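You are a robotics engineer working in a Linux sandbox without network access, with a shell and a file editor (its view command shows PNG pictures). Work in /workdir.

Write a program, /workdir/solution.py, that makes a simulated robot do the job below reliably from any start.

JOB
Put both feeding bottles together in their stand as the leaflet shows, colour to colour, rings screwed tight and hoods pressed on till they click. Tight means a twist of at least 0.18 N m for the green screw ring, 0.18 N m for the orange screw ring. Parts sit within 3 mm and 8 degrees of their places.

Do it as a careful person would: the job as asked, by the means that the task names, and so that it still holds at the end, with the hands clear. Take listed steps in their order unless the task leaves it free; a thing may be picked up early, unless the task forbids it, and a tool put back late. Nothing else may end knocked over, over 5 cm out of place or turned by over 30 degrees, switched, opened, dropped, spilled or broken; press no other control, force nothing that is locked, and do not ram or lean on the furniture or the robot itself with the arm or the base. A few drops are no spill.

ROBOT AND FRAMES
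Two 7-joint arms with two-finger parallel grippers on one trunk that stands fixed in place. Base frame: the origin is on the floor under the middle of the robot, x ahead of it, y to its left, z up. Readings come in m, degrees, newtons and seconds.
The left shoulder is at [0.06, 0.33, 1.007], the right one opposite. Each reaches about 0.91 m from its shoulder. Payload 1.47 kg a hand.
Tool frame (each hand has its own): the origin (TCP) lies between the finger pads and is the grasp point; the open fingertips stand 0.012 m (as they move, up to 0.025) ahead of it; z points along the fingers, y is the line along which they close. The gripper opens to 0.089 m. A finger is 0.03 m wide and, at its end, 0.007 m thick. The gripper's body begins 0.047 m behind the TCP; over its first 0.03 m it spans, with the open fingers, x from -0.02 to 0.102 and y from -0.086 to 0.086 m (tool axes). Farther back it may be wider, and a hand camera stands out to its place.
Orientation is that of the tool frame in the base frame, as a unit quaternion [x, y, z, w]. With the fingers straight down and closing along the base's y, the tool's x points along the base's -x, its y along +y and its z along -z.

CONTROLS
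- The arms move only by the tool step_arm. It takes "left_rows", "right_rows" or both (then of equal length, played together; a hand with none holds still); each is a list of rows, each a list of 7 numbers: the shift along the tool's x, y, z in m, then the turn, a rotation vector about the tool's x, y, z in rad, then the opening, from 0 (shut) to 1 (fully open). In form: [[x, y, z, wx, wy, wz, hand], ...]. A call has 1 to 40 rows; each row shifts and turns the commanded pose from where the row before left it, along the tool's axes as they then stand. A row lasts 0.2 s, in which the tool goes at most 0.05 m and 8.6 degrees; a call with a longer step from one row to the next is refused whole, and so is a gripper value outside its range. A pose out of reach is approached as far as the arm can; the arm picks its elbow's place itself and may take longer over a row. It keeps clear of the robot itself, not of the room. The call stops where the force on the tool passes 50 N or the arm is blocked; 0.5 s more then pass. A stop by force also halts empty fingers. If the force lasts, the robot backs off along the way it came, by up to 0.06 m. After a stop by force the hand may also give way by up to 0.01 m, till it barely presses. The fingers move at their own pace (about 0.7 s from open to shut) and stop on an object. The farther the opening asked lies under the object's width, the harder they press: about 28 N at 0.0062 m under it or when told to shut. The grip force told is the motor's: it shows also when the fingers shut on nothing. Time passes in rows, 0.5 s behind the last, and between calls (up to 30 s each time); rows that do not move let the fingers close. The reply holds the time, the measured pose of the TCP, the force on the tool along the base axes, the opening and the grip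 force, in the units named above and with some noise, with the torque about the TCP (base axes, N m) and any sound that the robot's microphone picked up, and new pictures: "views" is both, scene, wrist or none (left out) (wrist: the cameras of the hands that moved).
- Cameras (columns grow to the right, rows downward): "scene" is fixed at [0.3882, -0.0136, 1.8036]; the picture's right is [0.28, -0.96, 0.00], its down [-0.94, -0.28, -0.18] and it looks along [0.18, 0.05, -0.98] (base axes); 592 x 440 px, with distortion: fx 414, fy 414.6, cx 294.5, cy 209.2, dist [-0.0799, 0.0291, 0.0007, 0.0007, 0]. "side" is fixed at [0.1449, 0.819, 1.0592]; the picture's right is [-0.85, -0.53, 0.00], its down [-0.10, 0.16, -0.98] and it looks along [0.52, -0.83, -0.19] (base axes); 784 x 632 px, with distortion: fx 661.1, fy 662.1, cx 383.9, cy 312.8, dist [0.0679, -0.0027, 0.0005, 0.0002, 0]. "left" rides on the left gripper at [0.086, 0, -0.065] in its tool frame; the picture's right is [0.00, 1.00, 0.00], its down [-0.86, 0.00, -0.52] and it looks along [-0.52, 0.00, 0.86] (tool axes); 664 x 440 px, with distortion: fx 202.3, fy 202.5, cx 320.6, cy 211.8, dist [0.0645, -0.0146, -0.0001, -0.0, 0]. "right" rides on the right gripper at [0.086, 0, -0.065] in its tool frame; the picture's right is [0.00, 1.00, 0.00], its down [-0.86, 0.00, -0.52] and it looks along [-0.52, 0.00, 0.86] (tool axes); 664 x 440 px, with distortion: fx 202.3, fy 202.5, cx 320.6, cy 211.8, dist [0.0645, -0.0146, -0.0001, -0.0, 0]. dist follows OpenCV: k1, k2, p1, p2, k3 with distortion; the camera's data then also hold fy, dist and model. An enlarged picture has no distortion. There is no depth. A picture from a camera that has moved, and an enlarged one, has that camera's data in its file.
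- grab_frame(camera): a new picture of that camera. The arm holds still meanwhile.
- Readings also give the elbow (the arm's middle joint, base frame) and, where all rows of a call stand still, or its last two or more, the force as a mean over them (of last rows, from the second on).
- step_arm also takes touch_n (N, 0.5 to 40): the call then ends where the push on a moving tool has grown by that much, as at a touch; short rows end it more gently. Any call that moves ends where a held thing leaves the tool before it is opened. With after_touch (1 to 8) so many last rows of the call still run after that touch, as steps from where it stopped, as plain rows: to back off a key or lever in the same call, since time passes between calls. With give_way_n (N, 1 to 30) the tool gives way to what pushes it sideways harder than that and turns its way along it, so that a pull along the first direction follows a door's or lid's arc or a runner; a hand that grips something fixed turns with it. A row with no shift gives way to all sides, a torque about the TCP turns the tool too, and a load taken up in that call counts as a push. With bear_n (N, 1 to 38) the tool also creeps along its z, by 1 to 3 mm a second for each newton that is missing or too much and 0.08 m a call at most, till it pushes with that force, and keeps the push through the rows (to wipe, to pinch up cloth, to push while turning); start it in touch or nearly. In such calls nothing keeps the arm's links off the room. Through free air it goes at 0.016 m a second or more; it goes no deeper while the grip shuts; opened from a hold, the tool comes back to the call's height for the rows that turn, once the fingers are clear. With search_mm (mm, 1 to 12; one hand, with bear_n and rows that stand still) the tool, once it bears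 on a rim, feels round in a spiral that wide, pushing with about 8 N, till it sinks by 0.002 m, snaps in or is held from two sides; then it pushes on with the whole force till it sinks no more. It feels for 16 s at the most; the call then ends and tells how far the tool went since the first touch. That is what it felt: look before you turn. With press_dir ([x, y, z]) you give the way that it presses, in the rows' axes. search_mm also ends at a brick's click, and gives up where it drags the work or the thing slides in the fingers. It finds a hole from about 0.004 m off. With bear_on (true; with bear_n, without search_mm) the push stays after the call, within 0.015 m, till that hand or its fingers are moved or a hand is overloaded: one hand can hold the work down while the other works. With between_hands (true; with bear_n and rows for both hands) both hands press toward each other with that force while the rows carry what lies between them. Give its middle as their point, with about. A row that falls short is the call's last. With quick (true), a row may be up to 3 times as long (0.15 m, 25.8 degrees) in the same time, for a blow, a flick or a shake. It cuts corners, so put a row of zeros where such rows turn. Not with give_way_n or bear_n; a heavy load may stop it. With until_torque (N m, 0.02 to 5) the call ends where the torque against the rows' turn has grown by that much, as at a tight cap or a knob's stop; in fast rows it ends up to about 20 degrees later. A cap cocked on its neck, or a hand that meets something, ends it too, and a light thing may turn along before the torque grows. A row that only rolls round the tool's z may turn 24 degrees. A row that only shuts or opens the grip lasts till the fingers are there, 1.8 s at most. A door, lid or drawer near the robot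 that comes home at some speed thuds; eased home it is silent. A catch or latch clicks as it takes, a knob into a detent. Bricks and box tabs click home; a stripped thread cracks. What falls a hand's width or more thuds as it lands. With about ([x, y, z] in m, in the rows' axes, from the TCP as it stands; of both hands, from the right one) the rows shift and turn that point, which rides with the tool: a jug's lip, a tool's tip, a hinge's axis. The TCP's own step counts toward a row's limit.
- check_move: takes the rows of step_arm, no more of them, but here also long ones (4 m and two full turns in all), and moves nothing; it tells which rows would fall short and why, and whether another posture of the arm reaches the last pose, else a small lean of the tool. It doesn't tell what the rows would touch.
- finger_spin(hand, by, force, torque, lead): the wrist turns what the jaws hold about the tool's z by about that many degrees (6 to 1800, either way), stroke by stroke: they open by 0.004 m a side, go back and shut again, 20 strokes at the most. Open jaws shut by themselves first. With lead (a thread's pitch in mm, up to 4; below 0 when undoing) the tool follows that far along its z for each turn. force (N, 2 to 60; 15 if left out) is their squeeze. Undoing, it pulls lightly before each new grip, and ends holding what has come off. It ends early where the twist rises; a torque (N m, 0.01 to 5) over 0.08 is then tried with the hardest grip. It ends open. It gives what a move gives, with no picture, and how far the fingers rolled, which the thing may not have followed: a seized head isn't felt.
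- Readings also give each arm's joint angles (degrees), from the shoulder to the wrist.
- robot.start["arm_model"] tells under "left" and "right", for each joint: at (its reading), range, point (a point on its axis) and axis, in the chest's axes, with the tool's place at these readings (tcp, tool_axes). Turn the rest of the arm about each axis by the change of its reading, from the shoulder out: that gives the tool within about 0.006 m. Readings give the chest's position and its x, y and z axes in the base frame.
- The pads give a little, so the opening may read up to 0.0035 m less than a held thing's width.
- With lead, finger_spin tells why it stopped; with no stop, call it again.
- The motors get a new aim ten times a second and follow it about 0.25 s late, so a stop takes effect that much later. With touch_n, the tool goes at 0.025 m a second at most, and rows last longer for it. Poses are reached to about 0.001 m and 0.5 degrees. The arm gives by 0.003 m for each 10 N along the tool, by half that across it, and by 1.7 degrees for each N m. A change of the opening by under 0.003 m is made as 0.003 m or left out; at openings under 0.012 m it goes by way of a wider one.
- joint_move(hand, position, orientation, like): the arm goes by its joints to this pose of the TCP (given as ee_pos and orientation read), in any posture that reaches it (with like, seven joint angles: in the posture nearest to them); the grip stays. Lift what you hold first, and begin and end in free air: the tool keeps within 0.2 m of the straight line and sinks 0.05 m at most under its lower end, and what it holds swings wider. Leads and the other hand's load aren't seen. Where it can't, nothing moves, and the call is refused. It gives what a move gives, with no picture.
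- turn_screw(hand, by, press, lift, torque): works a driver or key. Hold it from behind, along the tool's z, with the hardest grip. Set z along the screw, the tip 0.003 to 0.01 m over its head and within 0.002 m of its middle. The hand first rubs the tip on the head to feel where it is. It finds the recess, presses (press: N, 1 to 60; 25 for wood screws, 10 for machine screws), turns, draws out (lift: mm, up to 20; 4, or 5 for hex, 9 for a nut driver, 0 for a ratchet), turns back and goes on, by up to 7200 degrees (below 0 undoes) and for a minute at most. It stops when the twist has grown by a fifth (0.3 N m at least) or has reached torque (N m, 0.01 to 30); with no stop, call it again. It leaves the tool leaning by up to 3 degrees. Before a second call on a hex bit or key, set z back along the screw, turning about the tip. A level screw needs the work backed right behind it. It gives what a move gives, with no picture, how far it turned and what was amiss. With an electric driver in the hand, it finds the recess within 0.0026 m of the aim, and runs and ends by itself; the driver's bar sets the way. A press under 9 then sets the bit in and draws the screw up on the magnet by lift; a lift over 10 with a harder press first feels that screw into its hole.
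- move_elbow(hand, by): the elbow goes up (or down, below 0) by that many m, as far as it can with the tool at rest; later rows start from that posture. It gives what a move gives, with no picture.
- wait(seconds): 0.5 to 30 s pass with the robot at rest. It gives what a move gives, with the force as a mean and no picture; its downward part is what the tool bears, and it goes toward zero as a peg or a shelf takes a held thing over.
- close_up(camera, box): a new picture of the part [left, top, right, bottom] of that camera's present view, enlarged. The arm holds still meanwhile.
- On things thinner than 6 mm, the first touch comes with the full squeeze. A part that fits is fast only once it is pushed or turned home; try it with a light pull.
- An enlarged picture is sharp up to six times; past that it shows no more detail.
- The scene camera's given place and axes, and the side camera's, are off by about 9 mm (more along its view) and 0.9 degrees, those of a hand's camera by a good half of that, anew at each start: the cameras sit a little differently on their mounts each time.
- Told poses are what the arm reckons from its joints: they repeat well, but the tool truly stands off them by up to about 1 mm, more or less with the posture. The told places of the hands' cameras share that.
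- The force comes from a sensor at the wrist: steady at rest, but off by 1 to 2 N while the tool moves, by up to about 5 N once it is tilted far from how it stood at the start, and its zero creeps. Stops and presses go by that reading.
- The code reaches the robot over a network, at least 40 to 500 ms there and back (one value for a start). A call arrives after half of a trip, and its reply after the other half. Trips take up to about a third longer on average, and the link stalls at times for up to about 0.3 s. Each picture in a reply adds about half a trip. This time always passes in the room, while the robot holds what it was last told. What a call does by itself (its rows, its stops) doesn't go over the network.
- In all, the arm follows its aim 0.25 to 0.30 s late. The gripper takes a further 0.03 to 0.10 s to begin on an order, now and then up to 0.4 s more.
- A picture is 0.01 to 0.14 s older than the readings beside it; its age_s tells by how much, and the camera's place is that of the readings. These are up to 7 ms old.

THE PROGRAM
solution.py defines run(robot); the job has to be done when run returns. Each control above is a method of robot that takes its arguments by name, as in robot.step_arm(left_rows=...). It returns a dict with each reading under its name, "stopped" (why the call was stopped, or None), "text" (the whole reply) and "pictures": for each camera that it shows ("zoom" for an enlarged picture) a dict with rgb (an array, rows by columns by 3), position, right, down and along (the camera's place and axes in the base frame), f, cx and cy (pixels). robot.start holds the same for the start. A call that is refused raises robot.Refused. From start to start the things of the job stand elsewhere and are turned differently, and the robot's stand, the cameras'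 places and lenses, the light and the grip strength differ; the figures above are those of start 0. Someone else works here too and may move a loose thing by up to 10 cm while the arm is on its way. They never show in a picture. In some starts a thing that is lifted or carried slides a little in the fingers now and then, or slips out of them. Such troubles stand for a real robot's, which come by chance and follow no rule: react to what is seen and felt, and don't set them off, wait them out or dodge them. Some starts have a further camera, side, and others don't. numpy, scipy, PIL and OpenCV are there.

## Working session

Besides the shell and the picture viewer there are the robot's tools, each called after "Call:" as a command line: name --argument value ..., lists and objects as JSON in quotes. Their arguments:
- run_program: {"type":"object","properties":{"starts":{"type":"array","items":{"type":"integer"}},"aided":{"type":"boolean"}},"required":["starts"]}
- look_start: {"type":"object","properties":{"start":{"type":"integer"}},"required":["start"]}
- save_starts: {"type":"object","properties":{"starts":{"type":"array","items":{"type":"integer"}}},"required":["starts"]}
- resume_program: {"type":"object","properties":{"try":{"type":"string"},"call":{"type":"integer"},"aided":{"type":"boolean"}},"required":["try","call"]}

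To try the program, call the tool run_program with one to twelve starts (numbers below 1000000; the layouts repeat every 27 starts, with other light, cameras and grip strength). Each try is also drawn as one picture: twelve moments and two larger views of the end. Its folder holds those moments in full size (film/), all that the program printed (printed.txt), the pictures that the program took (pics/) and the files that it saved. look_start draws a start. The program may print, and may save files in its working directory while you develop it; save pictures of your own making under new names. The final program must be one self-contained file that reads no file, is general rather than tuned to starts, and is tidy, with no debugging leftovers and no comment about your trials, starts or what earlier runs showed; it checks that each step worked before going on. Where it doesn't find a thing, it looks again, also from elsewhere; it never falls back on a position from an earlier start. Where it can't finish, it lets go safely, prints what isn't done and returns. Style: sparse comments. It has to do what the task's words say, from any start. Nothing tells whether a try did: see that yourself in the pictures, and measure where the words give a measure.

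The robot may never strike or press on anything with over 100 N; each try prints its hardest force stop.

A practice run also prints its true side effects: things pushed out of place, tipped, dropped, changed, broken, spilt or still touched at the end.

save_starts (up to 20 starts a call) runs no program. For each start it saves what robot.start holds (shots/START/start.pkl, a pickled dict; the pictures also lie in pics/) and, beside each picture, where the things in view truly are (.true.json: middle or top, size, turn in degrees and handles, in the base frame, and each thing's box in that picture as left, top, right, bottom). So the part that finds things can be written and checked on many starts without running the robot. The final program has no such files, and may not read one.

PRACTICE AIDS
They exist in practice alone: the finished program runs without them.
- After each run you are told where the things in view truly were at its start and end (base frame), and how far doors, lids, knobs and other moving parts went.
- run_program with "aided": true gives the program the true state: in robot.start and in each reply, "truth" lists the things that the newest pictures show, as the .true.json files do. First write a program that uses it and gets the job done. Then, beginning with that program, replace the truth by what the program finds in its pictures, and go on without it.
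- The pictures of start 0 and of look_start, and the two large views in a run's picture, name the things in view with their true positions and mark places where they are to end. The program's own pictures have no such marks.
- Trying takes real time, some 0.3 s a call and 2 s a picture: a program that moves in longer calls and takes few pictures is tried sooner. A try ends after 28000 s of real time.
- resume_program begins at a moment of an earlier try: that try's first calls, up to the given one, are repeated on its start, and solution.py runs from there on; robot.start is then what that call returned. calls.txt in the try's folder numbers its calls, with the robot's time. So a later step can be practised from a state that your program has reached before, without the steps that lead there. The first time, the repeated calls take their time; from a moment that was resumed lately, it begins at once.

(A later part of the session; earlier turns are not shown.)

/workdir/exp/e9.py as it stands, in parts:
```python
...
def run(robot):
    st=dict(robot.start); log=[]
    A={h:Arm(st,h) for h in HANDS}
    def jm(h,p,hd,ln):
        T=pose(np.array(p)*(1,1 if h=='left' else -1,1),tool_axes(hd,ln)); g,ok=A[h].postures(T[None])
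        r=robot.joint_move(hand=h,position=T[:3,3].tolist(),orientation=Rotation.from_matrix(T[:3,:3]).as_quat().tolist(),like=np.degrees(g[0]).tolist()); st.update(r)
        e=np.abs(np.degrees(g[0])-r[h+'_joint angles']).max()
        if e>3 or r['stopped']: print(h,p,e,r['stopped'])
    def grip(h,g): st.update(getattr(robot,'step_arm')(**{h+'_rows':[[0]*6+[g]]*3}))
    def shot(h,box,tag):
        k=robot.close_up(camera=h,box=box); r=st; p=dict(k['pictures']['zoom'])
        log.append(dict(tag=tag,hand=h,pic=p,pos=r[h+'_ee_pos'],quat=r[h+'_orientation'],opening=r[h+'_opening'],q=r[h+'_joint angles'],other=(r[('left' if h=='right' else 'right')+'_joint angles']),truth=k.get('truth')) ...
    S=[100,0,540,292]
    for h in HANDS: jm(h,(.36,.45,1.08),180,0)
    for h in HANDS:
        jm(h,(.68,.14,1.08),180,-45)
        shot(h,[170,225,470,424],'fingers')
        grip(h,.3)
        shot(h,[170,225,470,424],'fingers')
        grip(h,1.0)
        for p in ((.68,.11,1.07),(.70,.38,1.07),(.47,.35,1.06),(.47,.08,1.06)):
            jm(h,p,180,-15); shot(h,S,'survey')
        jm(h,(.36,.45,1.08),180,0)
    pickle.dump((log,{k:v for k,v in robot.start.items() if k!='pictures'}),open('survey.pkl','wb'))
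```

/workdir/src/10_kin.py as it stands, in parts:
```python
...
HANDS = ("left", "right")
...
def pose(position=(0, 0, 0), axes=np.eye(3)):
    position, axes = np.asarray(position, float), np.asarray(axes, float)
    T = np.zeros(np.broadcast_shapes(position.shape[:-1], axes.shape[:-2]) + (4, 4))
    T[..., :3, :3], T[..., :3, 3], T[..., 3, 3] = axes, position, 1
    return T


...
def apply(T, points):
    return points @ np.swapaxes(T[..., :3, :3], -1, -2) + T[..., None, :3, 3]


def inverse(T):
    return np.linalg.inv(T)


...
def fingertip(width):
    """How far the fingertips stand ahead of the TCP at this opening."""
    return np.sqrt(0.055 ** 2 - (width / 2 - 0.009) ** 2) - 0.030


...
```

View /workdir/tmp/a.png

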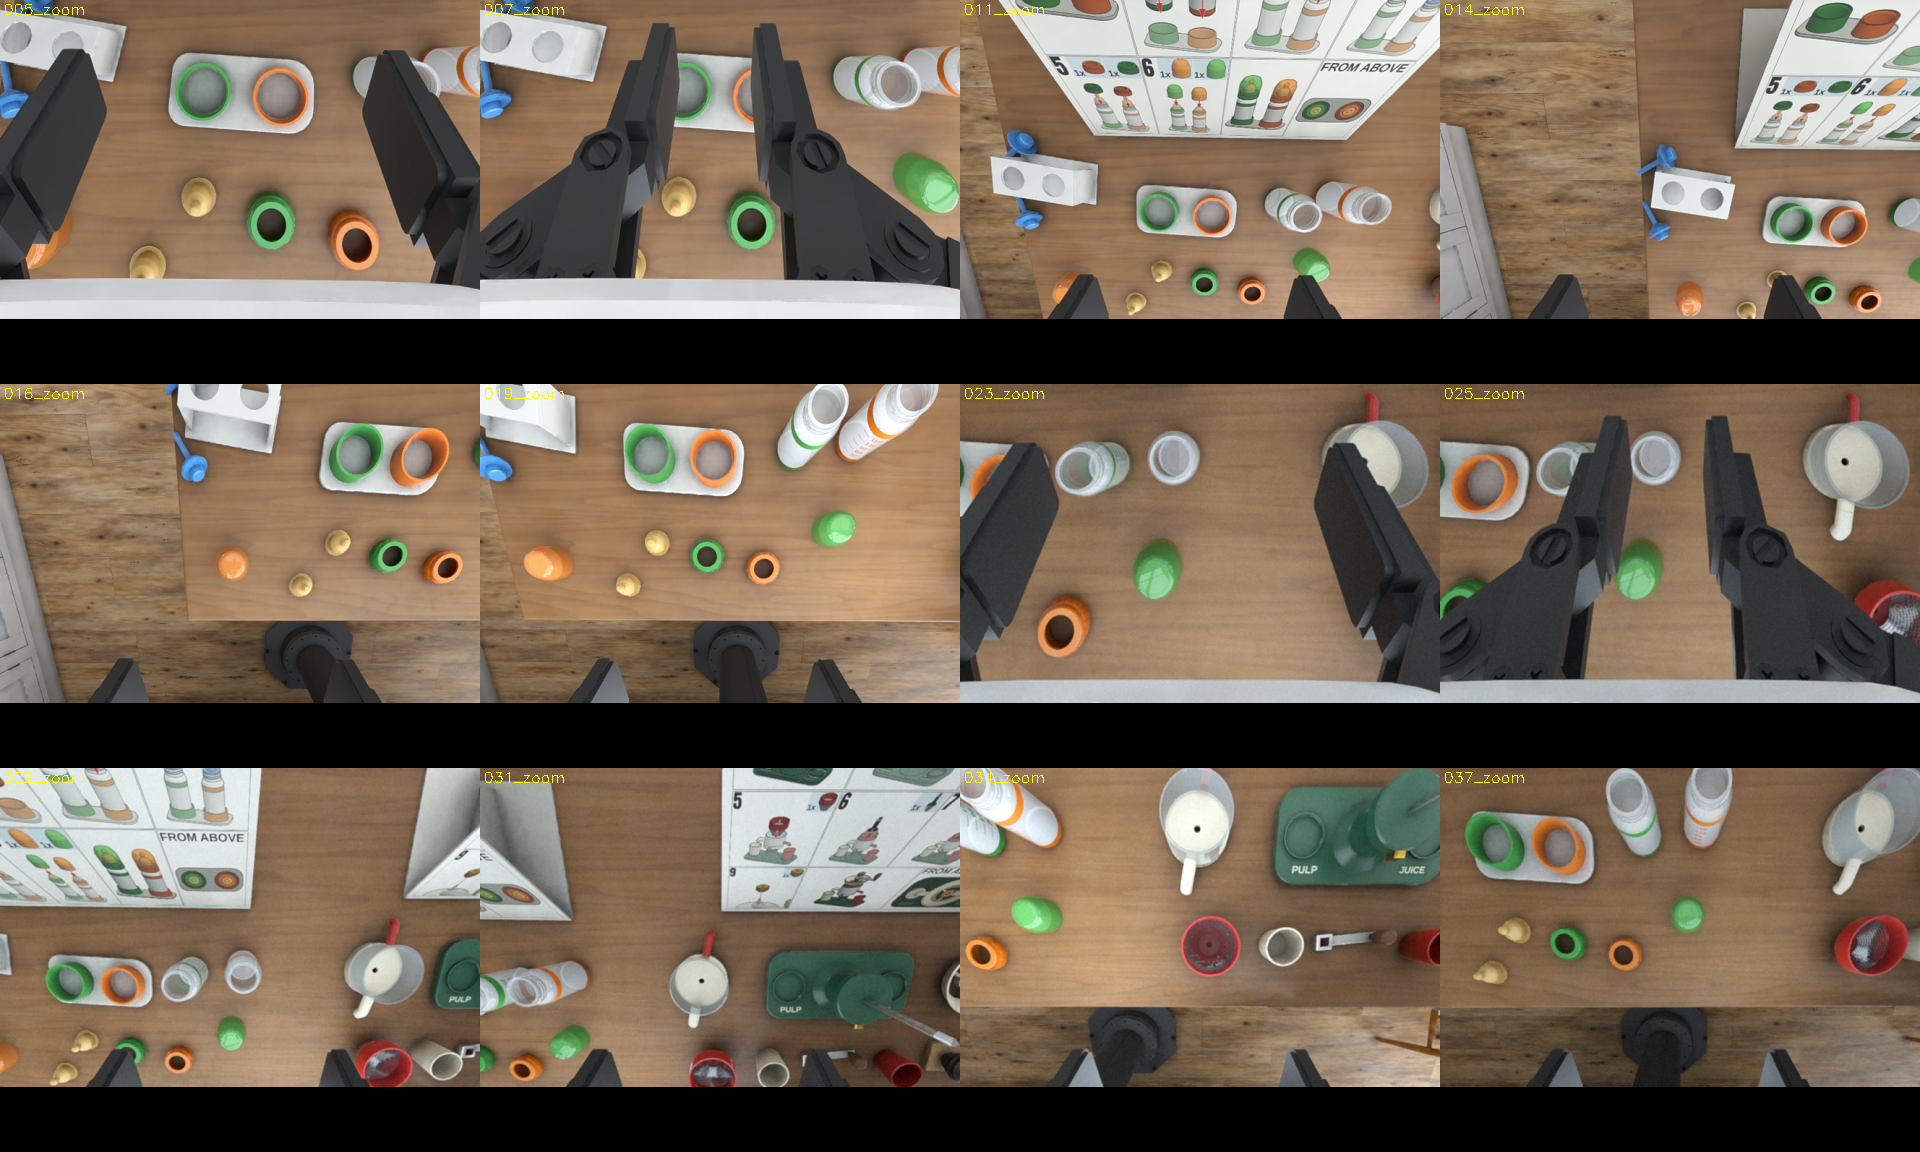

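```bash
cd /workdir; python - <<'E'
s=open('exp/e9.py').read()
s=s.replace("""        for p in ((.68,.11,1.07),(.70,.38,1.07),(.47,.35,1.06),(.47,.08,1.06)):
            jm(h,p,180,-15); shot(h,S,'survey')
""","""        for p,ln in (((.69,.12,1.07),-6),((.70,.38,1.07),-6),((.47,.35,1.05),-24),((.47,.09,1.05),-24)):
            jm(h,p,180,ln); shot(h,S,'survey')
""").replace("if e>3 or","if e>8 or")
open('exp/e9.py','w').write(s)
E
cat src/10_kin.py exp/e9.py > solution.py
```

```text
(no output)
```

Call:
run_program --starts '[54,55,56,57,58,59,60,61,62,63,64,65]' --aided true

```text
start 54: the program ran to its end; ended at 53 s after 30 calls; force stops 0; side effects: none; picture: runs/019_start54/film.png
truly, at the start (base frame, m): bottle stand middle [0.697, 0.043, 0.757], turned -90.0 degrees; green feeding bottle middle [0.725, -0.13, 0.799], turned -113.0 degrees; vent tube middle [0.818, 0.337, 0.754], turned -113.0 degrees; teat middle [0.573, 0.071, 0.761], turned 170.0 degrees; orange feeding bottle middle [0.692, -0.252, 0.799], turned -37.0 degrees; vent tube middle [0.56, 0.277, 0.754], turned -111.0 degrees; teat middle [0.551, -0.14, 0.761], turned -24.0 degrees; green screw ring middle [0.593, 0.142, 0.75], turned 9.0 degrees; green hood middle [0.536, -0.239, 0.765], turned -180.0 degrees; orange screw ring middle [0.589, -0.037, 0.75], turned 135.0 degrees; orange hood middle [0.641, 0.241, 0.765], turned -7.0 degrees; cone sieve middle [0.565, -0.42, 0.774], turned -90.0 degrees; drip rack middle [0.736, 0.269, 0.774], turned -86.0 degrees
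truly, at the end (base frame, m): bottle stand middle [0.697, 0.043, 0.757], turned -90.0 degrees; green feeding bottle middle [0.725, -0.13, 0.799], turned -113.0 degrees; vent tube middle [0.818, 0.337, 0.754], turned -113.0 degrees; teat middle [0.573, 0.071, 0.761], turned 170.0 degrees; orange feeding bottle middle [0.692, -0.252, 0.799], turned -37.0 degrees; vent tube middle [0.56, 0.277, 0.754], turned -111.0 degrees; teat middle [0.551, -0.14, 0.761], turned -24.0 degrees; green screw ring middle [0.593, 0.142, 0.75], turned 9.0 degrees; green hood middle [0.536, -0.239, 0.765], turned -180.0 degrees; orange screw ring middle [0.589, -0.037, 0.75], turned 135.0 degrees; orange hood middle [0.641, 0.241, 0.765], turned -7.0 degrees; cone sieve middle [0.565, -0.42, 0.774], turned -90.0 degrees; pulp cup middle [0.565, -0.53, 0.769], turned -90.0 degrees; berry press crank middle [0.574, -0.652, 0.762], turned -84.0 degrees

start 55: the program ran to its end; ended at 45 s after 30 calls; force stops 0; side effects: none; picture: runs/019_start55/film.png
truly, at the start (base frame, m): bottle stand middle [0.658, 0.137, 0.757], turned -94.0 degrees; green feeding bottle middle [0.675, -0.03, 0.799], turned 12.0 degrees; vent tube middle [0.763, 0.422, 0.753], turned 25.0 degrees; teat middle [0.539, 0.188, 0.761], turned 129.0 degrees; orange feeding bottle middle [0.687, -0.119, 0.799], turned -119.0 degrees; vent tube middle [0.664, 0.428, 0.754], turned -50.0 degrees; teat middle [0.468, 0.243, 0.761], turned -157.0 degrees; green screw ring middle [0.518, 0.103, 0.75], turned 109.0 degrees; green hood middle [0.561, -0.097, 0.765], turned -115.0 degrees; orange screw ring middle [0.499, 0.009, 0.75], turned 110.0 degrees; orange hood middle [0.506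, 0.363, 0.765], turned -41.0 degrees; drip rack middle [0.715, 0.362, 0.774], turned -99.0 degrees; cone sieve middle [0.515, -0.37, 0.774], turned -90.0 degrees; press bowl middle [0.679, -0.35, 0.773], turned -12.0 degrees
truly, at the end (base frame, m): bottle stand middle [0.658, 0.137, 0.757], turned -94.0 degrees; green feeding bottle middle [0.675, -0.03, 0.799], turned 12.0 degrees; vent tube middle [0.763, 0.422, 0.753], turned 25.0 degrees; teat middle [0.539, 0.188, 0.761], turned 129.0 degrees; orange feeding bottle middle [0.687, -0.119, 0.799], turned -119.0 degrees; vent tube middle [0.664, 0.428, 0.754], turned -50.0 degrees; teat middle [0.468, 0.243, 0.761], turned -157.0 degrees; green screw ring middle [0.518, 0.103, 0.75], turned 109.0 degrees; green hood middle [0.561, -0.097, 0.765], turned -115.0 degrees; orange screw ring middle [0.499, 0.009, 0.75], turned 110.0 degrees; orange hood middle [0.506, 0.363, 0.765], turned -41.0 degrees; cone sieve middle [0.515, -0.37, 0.774], turned -90.0 degrees; pulp cup middle [0.515, -0.48, 0.769], turned -90.0 degrees; berry press crank middle [0.524, -0.602, 0.762], turned -84.0 degrees; juice cup middle [0.515, -0.72, 0.769], turned -90.0 degrees

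start 56: the program ran to its end; ended at 51 s after 30 calls; force stops 0; side effects: none; picture: runs/019_start56/film.png
truly, at the start (base frame, m): bottle stand middle [0.603, -0.068, 0.757], turned -90.0 degrees; green feeding bottle middle [0.496, -0.007, 0.799], turned 25.0 degrees; vent tube middle [0.561, 0.206, 0.754], turned 89.0 degrees; teat middle [0.705, -0.024, 0.761], turned -110.0 degrees; orange feeding bottle middle [0.42, -0.291, 0.799], turned 35.0 degrees; vent tube middle [0.673, 0.217, 0.755], turned -157.0 degrees; teat middle [0.567, 0.104, 0.761], turned 77.0 degrees; green screw ring middle [0.488, 0.131, 0.75], turned 12.0 degrees; green hood middle [0.596, -0.387, 0.765], turned 103.0 degrees; orange screw ring middle [0.611, -0.302, 0.75], turned -37.0 degrees; orange hood middle [0.404, 0.035, 0.765], turned 130.0 degrees; cone sieve middle [0.465, -0.52, 0.774], turned -90.0 degrees; press bowl middle [0.629, -0.5, 0.773], turned -12.0 degrees; pulp cup middle [0.465, -0.63, 0.769], turned -90.0 degrees; drip rack middle [0.671, 0.139, 0.774], turned -67.0 degrees
truly, at the end (base frame, m): bottle stand middle [0.603, -0.068, 0.757], turned -90.0 degrees; green feeding bottle middle [0.496, -0.007, 0.799], turned 25.0 degrees; vent tube middle [0.561, 0.206, 0.754], turned 89.0 degrees; teat middle [0.705, -0.024, 0.761], turned -110.0 degrees; orange feeding bottle middle [0.42, -0.291, 0.799], turned 35.0 degrees; vent tube middle [0.673, 0.217, 0.755], turned -157.0 degrees; teat middle [0.567, 0.104, 0.761], turned 77.0 degrees; green screw ring middle [0.488, 0.131, 0.75], turned 12.0 degrees; green hood middle [0.596, -0.387, 0.765], turned 103.0 degrees; orange screw ring middle [0.611, -0.302, 0.75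], turned -37.0 degrees; orange hood middle [0.404, 0.035, 0.765], turned 130.0 degrees; cone sieve middle [0.465, -0.52, 0.774], turned -90.0 degrees; pulp cup middle [0.465, -0.63, 0.769], turned -90.0 degrees; press bowl middle [0.629, -0.5, 0.773], turned -12.0 degrees

start 57: the program ran to its end; ended at 53 s after 30 calls; force stops 0; side effects: none; picture: runs/019_start57/film.png
truly, at the start (base frame, m): bottle stand middle [0.648, 0.056, 0.757], turned -2.0 degrees; green feeding bottle middle [0.527, -0.1, 0.799], turned -82.0 degrees; vent tube middle [0.521, 0.206, 0.754], turned 125.0 degrees; teat middle [0.788, 0.059, 0.761], turned 59.0 degrees; orange feeding bottle middle [0.74, -0.095, 0.799], turned -128.0 degrees; vent tube middle [0.854, 0.308, 0.754], turned -55.0 degrees; teat middle [0.531, -0.262, 0.761], turned -89.0 degrees; green screw ring middle [0.507, 0.034, 0.75], turned -18.0 degrees; green hood middle [0.532, -0.185, 0.765], turned 163.0 degrees; orange screw ring middle [0.613, -0.092, 0.75], turned -75.0 degrees; orange hood middle [0.628, 0.206, 0.765], turned -46.0 degrees; cone sieve middle [0.565, -0.47, 0.774], turned -90.0 degrees; drip rack middle [0.751, 0.254, 0.774], turned -104.0 degrees
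truly, at the end (base frame, m): bottle stand middle [0.648, 0.056, 0.757], turned -2.0 degrees; green feeding bottle middle [0.527, -0.1, 0.799], turned -82.0 degrees; vent tube middle [0.521, 0.206, 0.754], turned 125.0 degrees; teat middle [0.788, 0.059, 0.761], turned 59.0 degrees; orange feeding bottle middle [0.74, -0.095, 0.799], turned -128.0 degrees; vent tube middle [0.854, 0.308, 0.754], turned -55.0 degrees; teat middle [0.531, -0.262, 0.761], turned -89.0 degrees; green screw ring middle [0.507, 0.034, 0.75], turned -18.0 degrees; green hood middle [0.532, -0.185, 0.765], turned 163.0 degrees; orange screw ring middle [0.613, -0.092, 0.75], turned -75.0 degrees; orange hood middle [0.628, 0.206, 0.765], turned -46.0 degrees; cone sieve middle [0.565, -0.47, 0.774], turned -90.0 degrees; pulp cup middle [0.565, -0.58, 0.769], turned -90.0 degrees

start 58: the program ran to its end; ended at 45 s after 30 calls; force stops 0; side effects: none; picture: runs/019_start58/film.png
truly, at the start (base frame, m): bottle stand middle [0.652, 0.137, 0.757], turned 65.0 degrees; green feeding bottle middle [0.7, -0.014, 0.799], turned 18.0 degrees; vent tube middle [0.676, 0.331, 0.753], turned -29.0 degrees; teat middle [0.531, 0.165, 0.761], turned -155.0 degrees; orange feeding bottle middle [0.592, -0.14, 0.799], turned -79.0 degrees; vent tube middle [0.712, 0.422, 0.754], turned -41.0 degrees; teat middle [0.604, -0.023, 0.761], turned 146.0 degrees; green screw ring middle [0.48, 0.31, 0.75], turned -93.0 degrees; green hood middle [0.43, -0.102, 0.765], turned 74.0 degrees; orange screw ring middle [0.536, -0.227, 0.75], turned -76.0 degrees; orange hood middle [0.398, 0.146, 0.765], turned -23.0 degrees; cone sieve middle [0.465, -0.37, 0.774],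 turned -90.0 degrees; press bowl middle [0.629, -0.35, 0.773], turned -12.0 degrees; drip rack middle [0.621, 0.348, 0.774], turned -107.0 degrees; pulp cup middle [0.465, -0.48, 0.769], turned -90.0 degrees; leaflet middle [0.852, 0.092, 0.873], turned -89.0 degrees
truly, at the end (base frame, m): bottle stand middle [0.652, 0.137, 0.757], turned 65.0 degrees; green feeding bottle middle [0.7, -0.014, 0.799], turned 18.0 degrees; vent tube middle [0.676, 0.331, 0.753], turned -29.0 degrees; teat middle [0.531, 0.165, 0.761], turned -155.0 degrees; orange feeding bottle middle [0.592, -0.14, 0.799], turned -79.0 degrees; vent tube middle [0.712, 0.422, 0.754], turned -41.0 degrees; teat middle [0.604, -0.023, 0.761], turned 146.0 degrees; green screw ring middle [0.48, 0.31, 0.75], turned -93.0 degrees; green hood middle [0.43, -0.102, 0.765], turned 74.0 degrees; orange screw ring middle [0.536, -0.227, 0.75], turned -76.0 degrees; orange hood middle [0.398, 0.146, 0.765], turned -23.0 degrees; cone sieve middle [0.465, -0.37, 0.774], turned -90.0 degrees; pulp cup middle [0.465, -0.48, 0.769], turned -90.0 degrees; berry press crank middle [0.474, -0.602, 0.762], turned -84.0 degrees; drip rack middle [0.621, 0.348, 0.774], turned -107.0 degrees; press bowl middle [0.629, -0.35, 0.773], turned -12.0 degrees

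start 59: the program ran to its end; ended at 61 s after 30 calls; force stops 0; side effects: none; picture: runs/019_start59/film.png
truly, at the start (base frame, m): bottle stand middle [0.66, 0.045, 0.757], turned -90.0 degrees; green feeding bottle middle [0.713, -0.128, 0.799], turned 62.0 degrees; vent tube middle [0.742, 0.388, 0.754], turned 95.0 degrees; teat middle [0.455, 0.145, 0.761], turned 53.0 degrees; orange feeding bottle middle [0.619, -0.249, 0.799], turned 92.0 degrees; vent tube middle [0.712, 0.187, 0.754], turned 176.0 degrees; teat middle [0.595, 0.313, 0.761], turned 96.0 degrees; green screw ring middle [0.556, 0.131, 0.75], turned 161.0 degrees; green hood middle [0.537, 0.018, 0.765], turned 24.0 degrees; orange screw ring middle [0.6, -0.145, 0.75], turned -79.0 degrees; orange hood middle [0.466, 0.269, 0.765], turned -138.0 degrees
truly, at the end (base frame, m): bottle stand middle [0.66, 0.045, 0.757], turned -90.0 degrees; green feeding bottle middle [0.713, -0.128, 0.799], turned 62.0 degrees; vent tube middle [0.742, 0.388, 0.754], turned 95.0 degrees; teat middle [0.455, 0.145, 0.761], turned 53.0 degrees; orange feeding bottle middle [0.619, -0.249, 0.799], turned 92.0 degrees; vent tube middle [0.712, 0.187, 0.754], turned 176.0 degrees; teat middle [0.595, 0.313, 0.761], turned 96.0 degrees; green screw ring middle [0.556, 0.131, 0.75], turned 161.0 degrees; green hood middle [0.537, 0.018, 0.765], turned 24.0 degrees; orange screw ring middle [0.6, -0.145, 0.75], turned -79.0 degrees; orange hood middle [0.466, 0.269, 0.765], turned -138.0 degrees; cone sieve middle [0.515, -0.42, 0.774], turned -90.0 degrees; pulp cup middle [0.515, -0.53, 0.769], turned -90.0 degrees; berry press crank middle [0.524, -0.652, 0.762], turned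 -84.0 degrees; press bowl middle [0.679, -0.4, 0.773], turned -12.0 degrees

start 60: the program ran to its end; ended at 45 s after 30 calls; force stops 0; side effects: none; picture: runs/019_start60/film.png
truly, at the start (base frame, m): bottle stand middle [0.597, 0.143, 0.757], turned 100.0 degrees; green feeding bottle middle [0.551, -0.196, 0.799], turned -129.0 degrees; vent tube middle [0.763, 0.435, 0.754], turned -63.0 degrees; teat middle [0.582, 0.375, 0.761], turned 132.0 degrees; orange feeding bottle middle [0.655, -0.117, 0.799], turned 75.0 degrees; vent tube middle [0.557, 0.336, 0.754], turned -9.0 degrees; teat middle [0.434, 0.053, 0.761], turned -117.0 degrees; green screw ring middle [0.516, -0.025, 0.75], turned 77.0 degrees; green hood middle [0.761, -0.203, 0.765], turned -40.0 degrees; orange screw ring middle [0.433, -0.227, 0.75], turned 21.0 degrees; orange hood middle [0.46, 0.346, 0.765], turned 133.0 degrees; drip rack middle [0.671, 0.354, 0.774], turned -91.0 degrees; cone sieve middle [0.465, -0.37, 0.774], turned -90.0 degrees; press bowl middle [0.629, -0.35, 0.773], turned -12.0 degrees
truly, at the end (base frame, m): bottle stand middle [0.597, 0.143, 0.757], turned 100.0 degrees; green feeding bottle middle [0.551, -0.196, 0.799], turned -129.0 degrees; vent tube middle [0.763, 0.435, 0.754], turned -63.0 degrees; teat middle [0.582, 0.375, 0.761], turned 132.0 degrees; orange feeding bottle middle [0.655, -0.117, 0.799], turned 75.0 degrees; vent tube middle [0.557, 0.336, 0.754], turned -9.0 degrees; teat middle [0.434, 0.053, 0.761], turned -117.0 degrees; green screw ring middle [0.516, -0.025, 0.75], turned 77.0 degrees; green hood middle [0.761, -0.203, 0.765], turned -40.0 degrees; orange screw ring middle [0.433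, -0.227, 0.75], turned 21.0 degrees; orange hood middle [0.46, 0.346, 0.765], turned 133.0 degrees; cone sieve middle [0.465, -0.37, 0.774], turned -90.0 degrees; pulp cup middle [0.465, -0.48, 0.769], turned -90.0 degrees; berry press crank middle [0.474, -0.602, 0.762], turned -84.0 degrees; press bowl middle [0.629, -0.35, 0.773], turned -12.0 degrees; juice cup middle [0.465, -0.72, 0.769], turned -90.0 degrees

start 61: the program ran to its end; ended at 51 s after 30 calls; force stops 0; side effects: none; picture: runs/019_start61/film.png
truly, at the start (base frame, m): bottle stand middle [0.678, -0.023, 0.757], turned -146.0 degrees; green feeding bottle middle [0.605, -0.161, 0.799], turned -20.0 degrees; vent tube middle [0.651, 0.21, 0.754], turned -51.0 degrees; teat middle [0.743, 0.181, 0.761], turned -117.0 degrees; orange feeding bottle middle [0.71, -0.258, 0.799], turned -121.0 degrees; vent tube middle [0.788, 0.325, 0.755], turned 130.0 degrees; teat middle [0.519, 0.084, 0.761], turned -116.0 degrees; green screw ring middle [0.622, 0.112, 0.75], turned -9.0 degrees; green hood middle [0.592, -0.266, 0.765], turned -145.0 degrees; orange screw ring middle [0.516, -0.016, 0.75], turned -71.0 degrees; orange hood middle [0.538, 0.203, 0.765], turned 62.0 degrees; cone sieve middle [0.565, -0.42, 0.774], turned -90.0 degrees; press bowl middle [0.729, -0.4, 0.773], turned -12.0 degrees; pulp cup middle [0.565, -0.53, 0.769], turned -90.0 degrees; drip rack middle [0.74, 0.296, 0.774], turned -84.0 degrees
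truly, at the end (base frame, m): bottle stand middle [0.678, -0.023, 0.757], turned -146.0 degrees; green feeding bottle middle [0.605, -0.161, 0.799], turned -20.0 degrees; vent tube middle [0.651, 0.21, 0.754], turned -51.0 degrees; teat middle [0.743, 0.181, 0.761], turned -117.0 degrees; orange feeding bottle middle [0.71, -0.258, 0.799], turned -121.0 degrees; vent tube middle [0.788, 0.325, 0.755], turned 130.0 degrees; teat middle [0.519, 0.084, 0.761], turned -116.0 degrees; green screw ring middle [0.622, 0.112, 0.75], turned -9.0 degrees; green hood middle [0.592, -0.266, 0.765], turned -145.0 degrees; orange screw ring middle [0.516, -0.016, 0.75], turned -71.0 degrees; orange hood middle [0.538, 0.203, 0.765], turned 62.0 degrees; cone sieve middle [0.565, -0.42, 0.774], turned -90.0 degrees; pulp cup middle [0.565, -0.53, 0.769], turned -90.0 degrees; berry press crank middle [0.574, -0.652, 0.762], turned -84.0 degrees

start 62: the program ran to its end; ended at 46 s after 30 calls; force stops 0; side effects: none; picture: runs/019_start62/film.png
truly, at the start (base frame, m): bottle stand middle [0.69, 0.019, 0.757], turned 96.0 degrees; green feeding bottle middle [0.58, -0.13, 0.799], turned -167.0 degrees; vent tube middle [0.5, 0.363, 0.754], turned 156.0 degrees; teat middle [0.55, 0.268, 0.761], turned 96.0 degrees; orange feeding bottle middle [0.697, -0.163, 0.799], turned -127.0 degrees; vent tube middle [0.537, 0.18, 0.754], turned -120.0 degrees; teat middle [0.508, -0.047, 0.761], turned 98.0 degrees; green screw ring middle [0.893, 0.285, 0.75], turned 73.0 degrees; green hood middle [0.557, -0.255, 0.765], turned -59.0 degrees; orange screw ring middle [0.495, -0.148, 0.75], turned -60.0 degrees; orange hood middle [0.607, 0.192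, 0.765], turned 98.0 degrees; berry press crank middle [0.524, -0.652, 0.762], turned -84.0 degrees; juice cup middle [0.515, -0.77, 0.769], turned -90.0 degrees; pulp cup middle [0.515, -0.53, 0.769], turned -90.0 degrees; drip rack middle [0.7, 0.28, 0.774], turned -90.0 degrees; auger middle [0.525, -0.881, 0.806], turned -90.0 degrees
truly, at the end (base frame, m): bottle stand middle [0.69, 0.019, 0.757], turned 96.0 degrees; green feeding bottle middle [0.58, -0.13, 0.799], turned -167.0 degrees; vent tube middle [0.5, 0.363, 0.754], turned 156.0 degrees; teat middle [0.55, 0.268, 0.761], turned 96.0 degrees; orange feeding bottle middle [0.697, -0.163, 0.799], turned -127.0 degrees; vent tube middle [0.537, 0.18, 0.754], turned -120.0 degrees; teat middle [0.508, -0.047, 0.761], turned 98.0 degrees; green screw ring middle [0.893, 0.285, 0.75], turned 73.0 degrees; green hood middle [0.557, -0.255, 0.765], turned -59.0 degrees; orange screw ring middle [0.495, -0.148, 0.75], turned -60.0 degrees; orange hood middle [0.607, 0.192, 0.765], turned 98.0 degrees; cone sieve middle [0.515, -0.42, 0.774], turned -90.0 degrees; pulp cup middle [0.515, -0.53, 0.769], turned -90.0 degrees; berry press crank middle [0.524, -0.652, 0.762], turned -84.0 degrees; press bowl middle [0.679, -0.4, 0.773], turned -12.0 degrees

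start 63: the program ran to its end; ended at 44 s after 30 calls; force stops 0; side effects: none; picture: runs/019_start63/film.png
truly, at the start (base frame, m): bottle stand middle [0.6, 0.007, 0.757], turned -86.0 degrees; green feeding bottle middle [0.64, -0.168, 0.799], turned -72.0 degrees; vent tube middle [0.431, 0.165, 0.754], turned -65.0 degrees; teat middle [0.427, -0.006, 0.761], turned -98.0 degrees; orange feeding bottle middle [0.696, -0.266, 0.799], turned 57.0 degrees; vent tube middle [0.717, 0.347, 0.753], turned 87.0 degrees; teat middle [0.694, 0.113, 0.761], turned 168.0 degrees; green screw ring middle [0.527, 0.197, 0.75], turned 65.0 degrees; green hood middle [0.472, -0.24, 0.765], turned -26.0 degrees; orange screw ring middle [0.436, -0.095, 0.75], turned 73.0 degrees; orange hood middle [0.468, 0.3, 0.765], turned -80.0 degrees; drip rack middle [0.65, 0.28, 0.774], turned -90.0 degrees; cone sieve middle [0.465, -0.42, 0.774], turned -90.0 degrees; leaflet middle [0.837, 0.045, 0.873], turned -89.0 degrees; press bowl middle [0.629, -0.4, 0.773], turned -12.0 degrees
truly, at the end (base frame, m): bottle stand middle [0.6, 0.007, 0.757], turned -86.0 degrees; green feeding bottle middle [0.64, -0.168, 0.799], turned -72.0 degrees; vent tube middle [0.431, 0.165, 0.754], turned -65.0 degrees; teat middle [0.427, -0.006, 0.761], turned -98.0 degrees; orange feeding bottle middle [0.696, -0.266, 0.799], turned 57.0 degrees; vent tube middle [0.717, 0.347, 0.753], turned 87.0 degrees; teat middle [0.694, 0.113, 0.761], turned 168.0 degrees; green screw ring middle [0.527, 0.197, 0.75], turned 65.0 degrees; green hood middle [0.472, -0.24, 0.765], turned -26.0 degrees; orange screw ring middle [0.436, -0.095, 0.75], turned 73.0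 degrees; orange hood middle [0.468, 0.3, 0.765], turned -80.0 degrees; cone sieve middle [0.465, -0.42, 0.774], turned -90.0 degrees; pulp cup middle [0.465, -0.53, 0.769], turned -90.0 degrees; berry press crank middle [0.474, -0.652, 0.762], turned -84.0 degrees; press bowl middle [0.629, -0.4, 0.773], turned -12.0 degrees; berry press foot middle [0.62, -0.645, 0.854], turned -90.0 degrees

start 64: the program ran to its end; ended at 54 s after 30 calls; force stops 0; side effects: none; picture: runs/019_start64/film.png
truly, at the start (base frame, m): bottle stand middle [0.684, -0.047, 0.757], turned -92.0 degrees; green feeding bottle middle [0.498, -0.11, 0.799], turned 23.0 degrees; vent tube middle [0.456, 0.12, 0.754], turned 173.0 degrees; teat middle [0.468, 0.017, 0.761], turned -155.0 degrees; orange feeding bottle middle [0.679, -0.198, 0.799], turned -176.0 degrees; vent tube middle [0.768, 0.14, 0.759], turned -99.0 degrees; teat middle [0.456, -0.261, 0.761], turned -43.0 degrees; green screw ring middle [0.58, 0.009, 0.75], turned 65.0 degrees; green hood middle [0.663, -0.31, 0.765], turned 104.0 degrees; orange screw ring middle [0.552, -0.337, 0.75], turned 143.0 degrees; orange hood middle [0.601, 0.127, 0.765], turned 63.0 degrees; drip rack middle [0.702, 0.174, 0.774], turned -90.0 degrees; cone sieve middle [0.515, -0.52, 0.774], turned -90.0 degrees
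truly, at the end (base frame, m): bottle stand middle [0.684, -0.047, 0.757], turned -92.0 degrees; green feeding bottle middle [0.498, -0.11, 0.799], turned 23.0 degrees; vent tube middle [0.456, 0.12, 0.754], turned 173.0 degrees; teat middle [0.468, 0.017, 0.761], turned -155.0 degrees; orange feeding bottle middle [0.679, -0.198, 0.799], turned -176.0 degrees; vent tube middle [0.768, 0.14, 0.759], turned -99.0 degrees; teat middle [0.456, -0.261, 0.761], turned -43.0 degrees; green screw ring middle [0.58, 0.009, 0.75], turned 65.0 degrees; green hood middle [0.663, -0.31, 0.765], turned 104.0 degrees; orange screw ring middle [0.552, -0.337, 0.75], turned 143.0 degrees; orange hood middle [0.601, 0.127, 0.765], turned 63.0 degrees; cone sieve middle [0.515, -0.52, 0.774], turned -90.0 degrees; pulp cup middle [0.515, -0.63, 0.769], turned -90.0 degrees; press bowl middle [0.679, -0.5, 0.773], turned -12.0 degrees

start 65: the program ran to its end; ended at 42 s after 30 calls; force stops 0; side effects: none; picture: runs/019_start65/film.png
truly, at the start (base frame, m): bottle stand middle [0.677, 0.074, 0.757], turned -105.0 degrees; green feeding bottle middle [0.545, 0.124, 0.799], turned -48.0 degrees; vent tube middle [0.563, 0.009, 0.754], turned -35.0 degrees; teat middle [0.541, -0.188, 0.761], turned -166.0 degrees; orange feeding bottle middle [0.68, -0.114, 0.799], turned 4.0 degrees; vent tube middle [0.749, 0.37, 0.753], turned -20.0 degrees; teat middle [0.458, -0.008, 0.761], turned -11.0 degrees; green screw ring middle [0.545, 0.305, 0.75], turned 4.0 degrees; green hood middle [0.676, -0.234, 0.765], turned -63.0 degrees; orange screw ring middle [0.514, -0.107, 0.75], turned -29.0 degrees; orange hood middle [0.451, 0.114, 0.765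], turned 112.0 degrees; drip rack middle [0.664, 0.283, 0.774], turned -101.0 degrees; cone sieve middle [0.515, -0.42, 0.774], turned -90.0 degrees
truly, at the end (base frame, m): bottle stand middle [0.677, 0.074, 0.757], turned -105.0 degrees; green feeding bottle middle [0.545, 0.124, 0.799], turned -48.0 degrees; vent tube middle [0.563, 0.009, 0.754], turned -35.0 degrees; teat middle [0.541, -0.188, 0.761], turned -166.0 degrees; orange feeding bottle middle [0.68, -0.114, 0.799], turned 4.0 degrees; vent tube middle [0.749, 0.37, 0.753], turned -20.0 degrees; teat middle [0.458, -0.008, 0.761], turned -11.0 degrees; green screw ring middle [0.545, 0.305, 0.75], turned 4.0 degrees; green hood middle [0.676, -0.234, 0.765], turned -63.0 degrees; orange screw ring middle [0.514, -0.107, 0.75], turned -29.0 degrees; orange hood middle [0.451, 0.114, 0.765], turned 112.0 degrees; cone sieve middle [0.515, -0.42, 0.774], turned -90.0 degrees; pulp cup middle [0.515, -0.53, 0.769], turned -90.0 degrees; berry press crank middle [0.524, -0.652, 0.762], turned -84.0 degrees; press bowl middle [0.679, -0.4, 0.773], turned -12.0 degrees
```

```bash
cd /workdir
cat > tmp/t2.py <<'E'
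exec(open('src/10_kin.py').read())
import pickle
np.set_printoptions(precision=4,suppress=True,linewidth=200)
log,st=pickle.load(open('runs/019_start56/survey.pkl','rb'))
I=[]
for e in log[:2]:
    c=e['pic']; C=pose(c['position'],np.column_stack([c['right'],c['down'],c['along']])); T=pose(e['pos'],Rotation.from_quat(e['quat']).as_matrix())
    M=inverse(T)@C; print(M,c['f'],c['cx'],c['cy'],e['opening'])
    im=cv2.resize((255*(c['rgb'][...,::-1]/255)**.55).astype('u1'),None,fx=2,fy=2,interpolation=cv2.INTER_CUBIC)
    w=e['opening']/2; tip=fingertip(e['opening'])
    for s in (-1,1):
        for x in(-.016,.016):
            for y in (w,w+.0065):
                for z in (tip,tip-.04):
                    p=apply(inverse(M),np.array([[x,s*y,z]]))[0]; cv2.circle(im,(int(2*(c['cx']+c['f']*p[0]/p[2])),int(2*(c['cy']+c['f']*p[1]/p[2]))),3,(0,0,255),-1)
    I.append(im[:780])
cv2.imwrite('tmp/a.png',np.vstack(I))
for s in range(54,66):
    log,st=pickle.load(open(f'runs/019_start{s}/survey.pkl','rb')); print([e['opening'] for e in log if e['tag']=='fingers'])
E
python tmp/t2.py
```

```text
[[-0.0014 -0.8572 -0.515   0.087 ]
 [ 1.     -0.0014 -0.0004  0.0002]
 [-0.0004 -0.5149  0.8573 -0.0653]
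 [ 0.      0.      0.      1.    ]] 461.0 333.1 -24.6 0.0888
[[-0.0006 -0.8573 -0.5149  0.0869]
 [ 1.     -0.0018  0.0015  0.0001]
 [-0.0022 -0.5148  0.8573 -0.0652]
 [ 0.      0.      0.      1.    ]] 461.0 333.1 -24.6 0.0269
[0.0888, 0.0269, 0.0888, 0.0269]
[0.0887, 0.0268, 0.0887, 0.0268]
[0.0888, 0.0269, 0.0888, 0.0269]
[0.0889, 0.0268, 0.0889, 0.0268]
[0.0889, 0.0266, 0.0889, 0.0266]
[0.0889, 0.0268, 0.0889, 0.0268]
[0.0887, 0.0268, 0.0887, 0.0268]
[0.0888, 0.0267, 0.0888, 0.0267]
[0.0889, 0.0268, 0.0889, 0.0268]
[0.0888, 0.0269, 0.0888, 0.0269]
[0.0887, 0.0267, 0.0887, 0.0267]
[0.0887, 0.0267, 0.0887, 0.0267]
```

View /workdir/tmp/a.png

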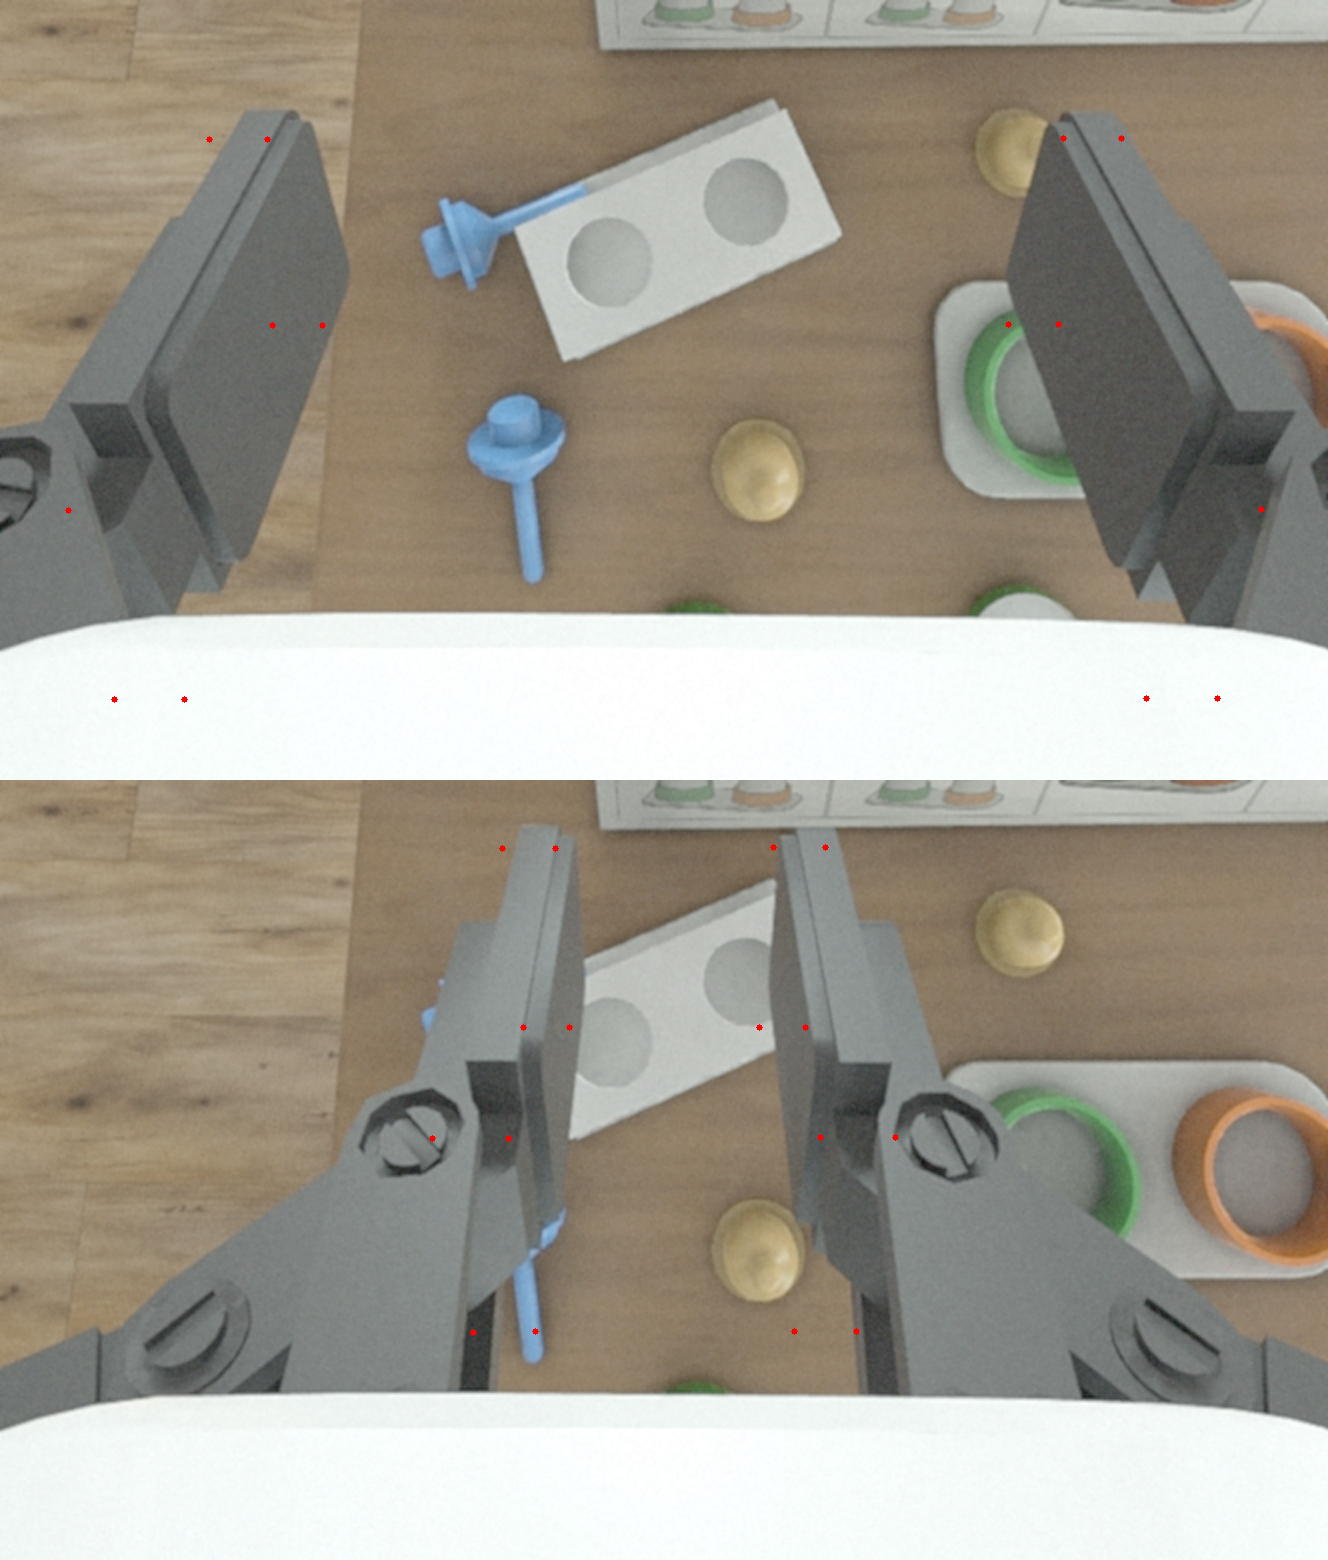

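```bash
cd /workdir; cat > tmp/t2.py <<'E'
exec(open('src/10_kin.py').read())
import pickle
np.set_printoptions(precision=2,suppress=True,linewidth=200)
for s in (54,56,57,60):
    log,st=pickle.load(open(f'runs/019_start{s}/survey.pkl','rb')); R=[]
    for e in log:
        c=e['pic']; C=pose(c['position'],np.column_stack([c['right'],c['down'],c['along']])); T=pose(e['pos'],Rotation.from_quat(e['quat']).as_matrix())
        M=inverse(T)@C; R.append(np.r_[M[:3,3]*1000,np.degrees(np.arctan2(-M[0,2],M[2,2])),np.degrees(M[1,2])])
    print(s); print(np.array(R).T)
print({k:v for k,v in c.items() if k!='rgb'})
E
python tmp/t2.py
```

```text
54
[[ 86.79  86.39  86.46  86.73  86.63  86.36  86.01  86.46  86.81  87.08  86.87  86.9 ]
 [ -1.3    0.09  -0.2    1.41   0.05   0.53  -0.1    0.03   0.17  -1.74  -0.14  -0.06]
 [-65.05 -65.24 -64.01 -64.24 -64.75 -65.09 -64.83 -64.18 -64.94 -63.24 -64.09 -64.08]
 [ 31.03  31.19  31.4   31.19  31.32  31.21  31.01  31.15  31.04  31.2   31.36  31.15]
 [  0.18   0.06  -0.07  -0.24   0.04  -0.07  -0.11  -0.01   0.02   0.18   0.04  -0.09]]
56
[[ 87.01  86.94  86.54  86.8   86.92  86.68  86.65  86.23  86.15  85.51  86.29  86.21]
 [  0.19   0.1   -0.13   1.3    0.29   0.17  -0.1   -0.5   -0.51  -1.41  -0.62  -0.26]
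 [-65.29 -65.22 -66.63 -63.47 -64.94 -65.28 -64.8  -64.94 -64.76 -64.97 -64.46 -64.5 ]
 [ 30.99  30.99  30.96  31.24  31.2   31.1   31.14  31.15  31.14  31.2   31.21  31.15]
 [ -0.02   0.08   0.03  -0.19   0.05   0.09   0.02   0.04   0.03   0.19  -0.02  -0.08]]
57
[[ 86.44  86.58  86.29  86.27  86.63  86.14  86.43  86.68  86.9   86.69  86.94  86.92]
 [  0.01   0.21  -0.08   1.62   0.48  -0.13  -0.15  -0.3    0.37  -0.23   0.3    0.06]
 [-65.15 -64.87 -65.78 -65.04 -65.41 -65.08 -64.83 -64.25 -64.83 -64.75 -64.62 -64.62]
 [ 31.22  31.22  31.16  31.11  31.26  31.17  31.02  31.18  31.07  31.07  31.16  31.17]
 [ -0.03  -0.05   0.02  -0.31  -0.06   0.04  -0.18   0.01  -0.05  -0.05  -0.01  -0.09]]
60
[[ 87.08  87.08  86.73  87.17  87.02  86.98  86.44  85.78  85.74  85.76  85.94  86.  ]
 [ -0.39  -0.39  -0.16   0.35   0.08   0.02  -0.03  -0.31  -0.23  -0.17  -0.22  -0.24]
 [-64.66 -64.66 -65.15 -65.5  -65.34 -65.03 -65.44 -65.21 -65.17 -64.9  -64.84 -64.59]
 [ 31.01  31.02  31.06  31.01  31.11  31.1   31.02  31.14  30.94  31.02  31.11  31.14]
 [  0.06   0.04   0.12   0.06   0.05   0.1   -0.     0.09   0.03   0.09   0.13   0.12]]
{'position': array([ 0.52, -0.09,  1.14]), 'right': array([-0., -1.,  0.]), 'down': array([-0.99,  0.  ,  0.12]), 'along': array([-0.12, -0.  , -0.99]), 'f': 317.3, 'cx': 332.7, 'cy': 315.9, 'age_s': 0.054}
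```

```bash
cd /workdir; cat > tmp/t2.py <<'E'
exec(open('src/10_kin.py').read())
import pickle
np.set_printoptions(precision=3,suppress=True,linewidth=200)
R=[]
for s in range(27):
    st=pickle.load(open(f'shots/{s}/start.pkl','rb'))
    for h in HANDS:
        c=st['pictures'][h]; C=pose(c['position'],np.column_stack([c['right'],c['down'],c['along']])); T=pose(st[h+'_ee_pos'],Rotation.from_quat(st[h+'_orientation']).as_matrix())
        M=inverse(T)@C; R.append(np.r_[M[:3,3]*1000,np.degrees(np.arctan2(-M[0,2],M[2,2])),np.degrees(M[1,2]),c['f'],c['cx'],c['cy']])
R=np.array(R); print(R.mean(0),R.std(0))
E
python tmp/t2.py; cat runs/019_start56/calls.txt | head -12 | cut -c1-200
```

```text
[ 86.286   0.029 -64.955  31.129   0.012 202.3   320.6   211.8  ] [0.408 0.45  0.34  0.062 0.061 0.    0.    0.   ]
1 3.3 s joint_move
2 7.0 s joint_move
3 10.1 s joint_move
4 10.3 s close_up
5 13.3 s step_arm
6 13.6 s close_up
7 16.0 s step_arm
8 18.3 s joint_move
9 18.6 s close_up
10 20.2 s joint_move
11 20.5 s close_up
12 23.2 s joint_move
```

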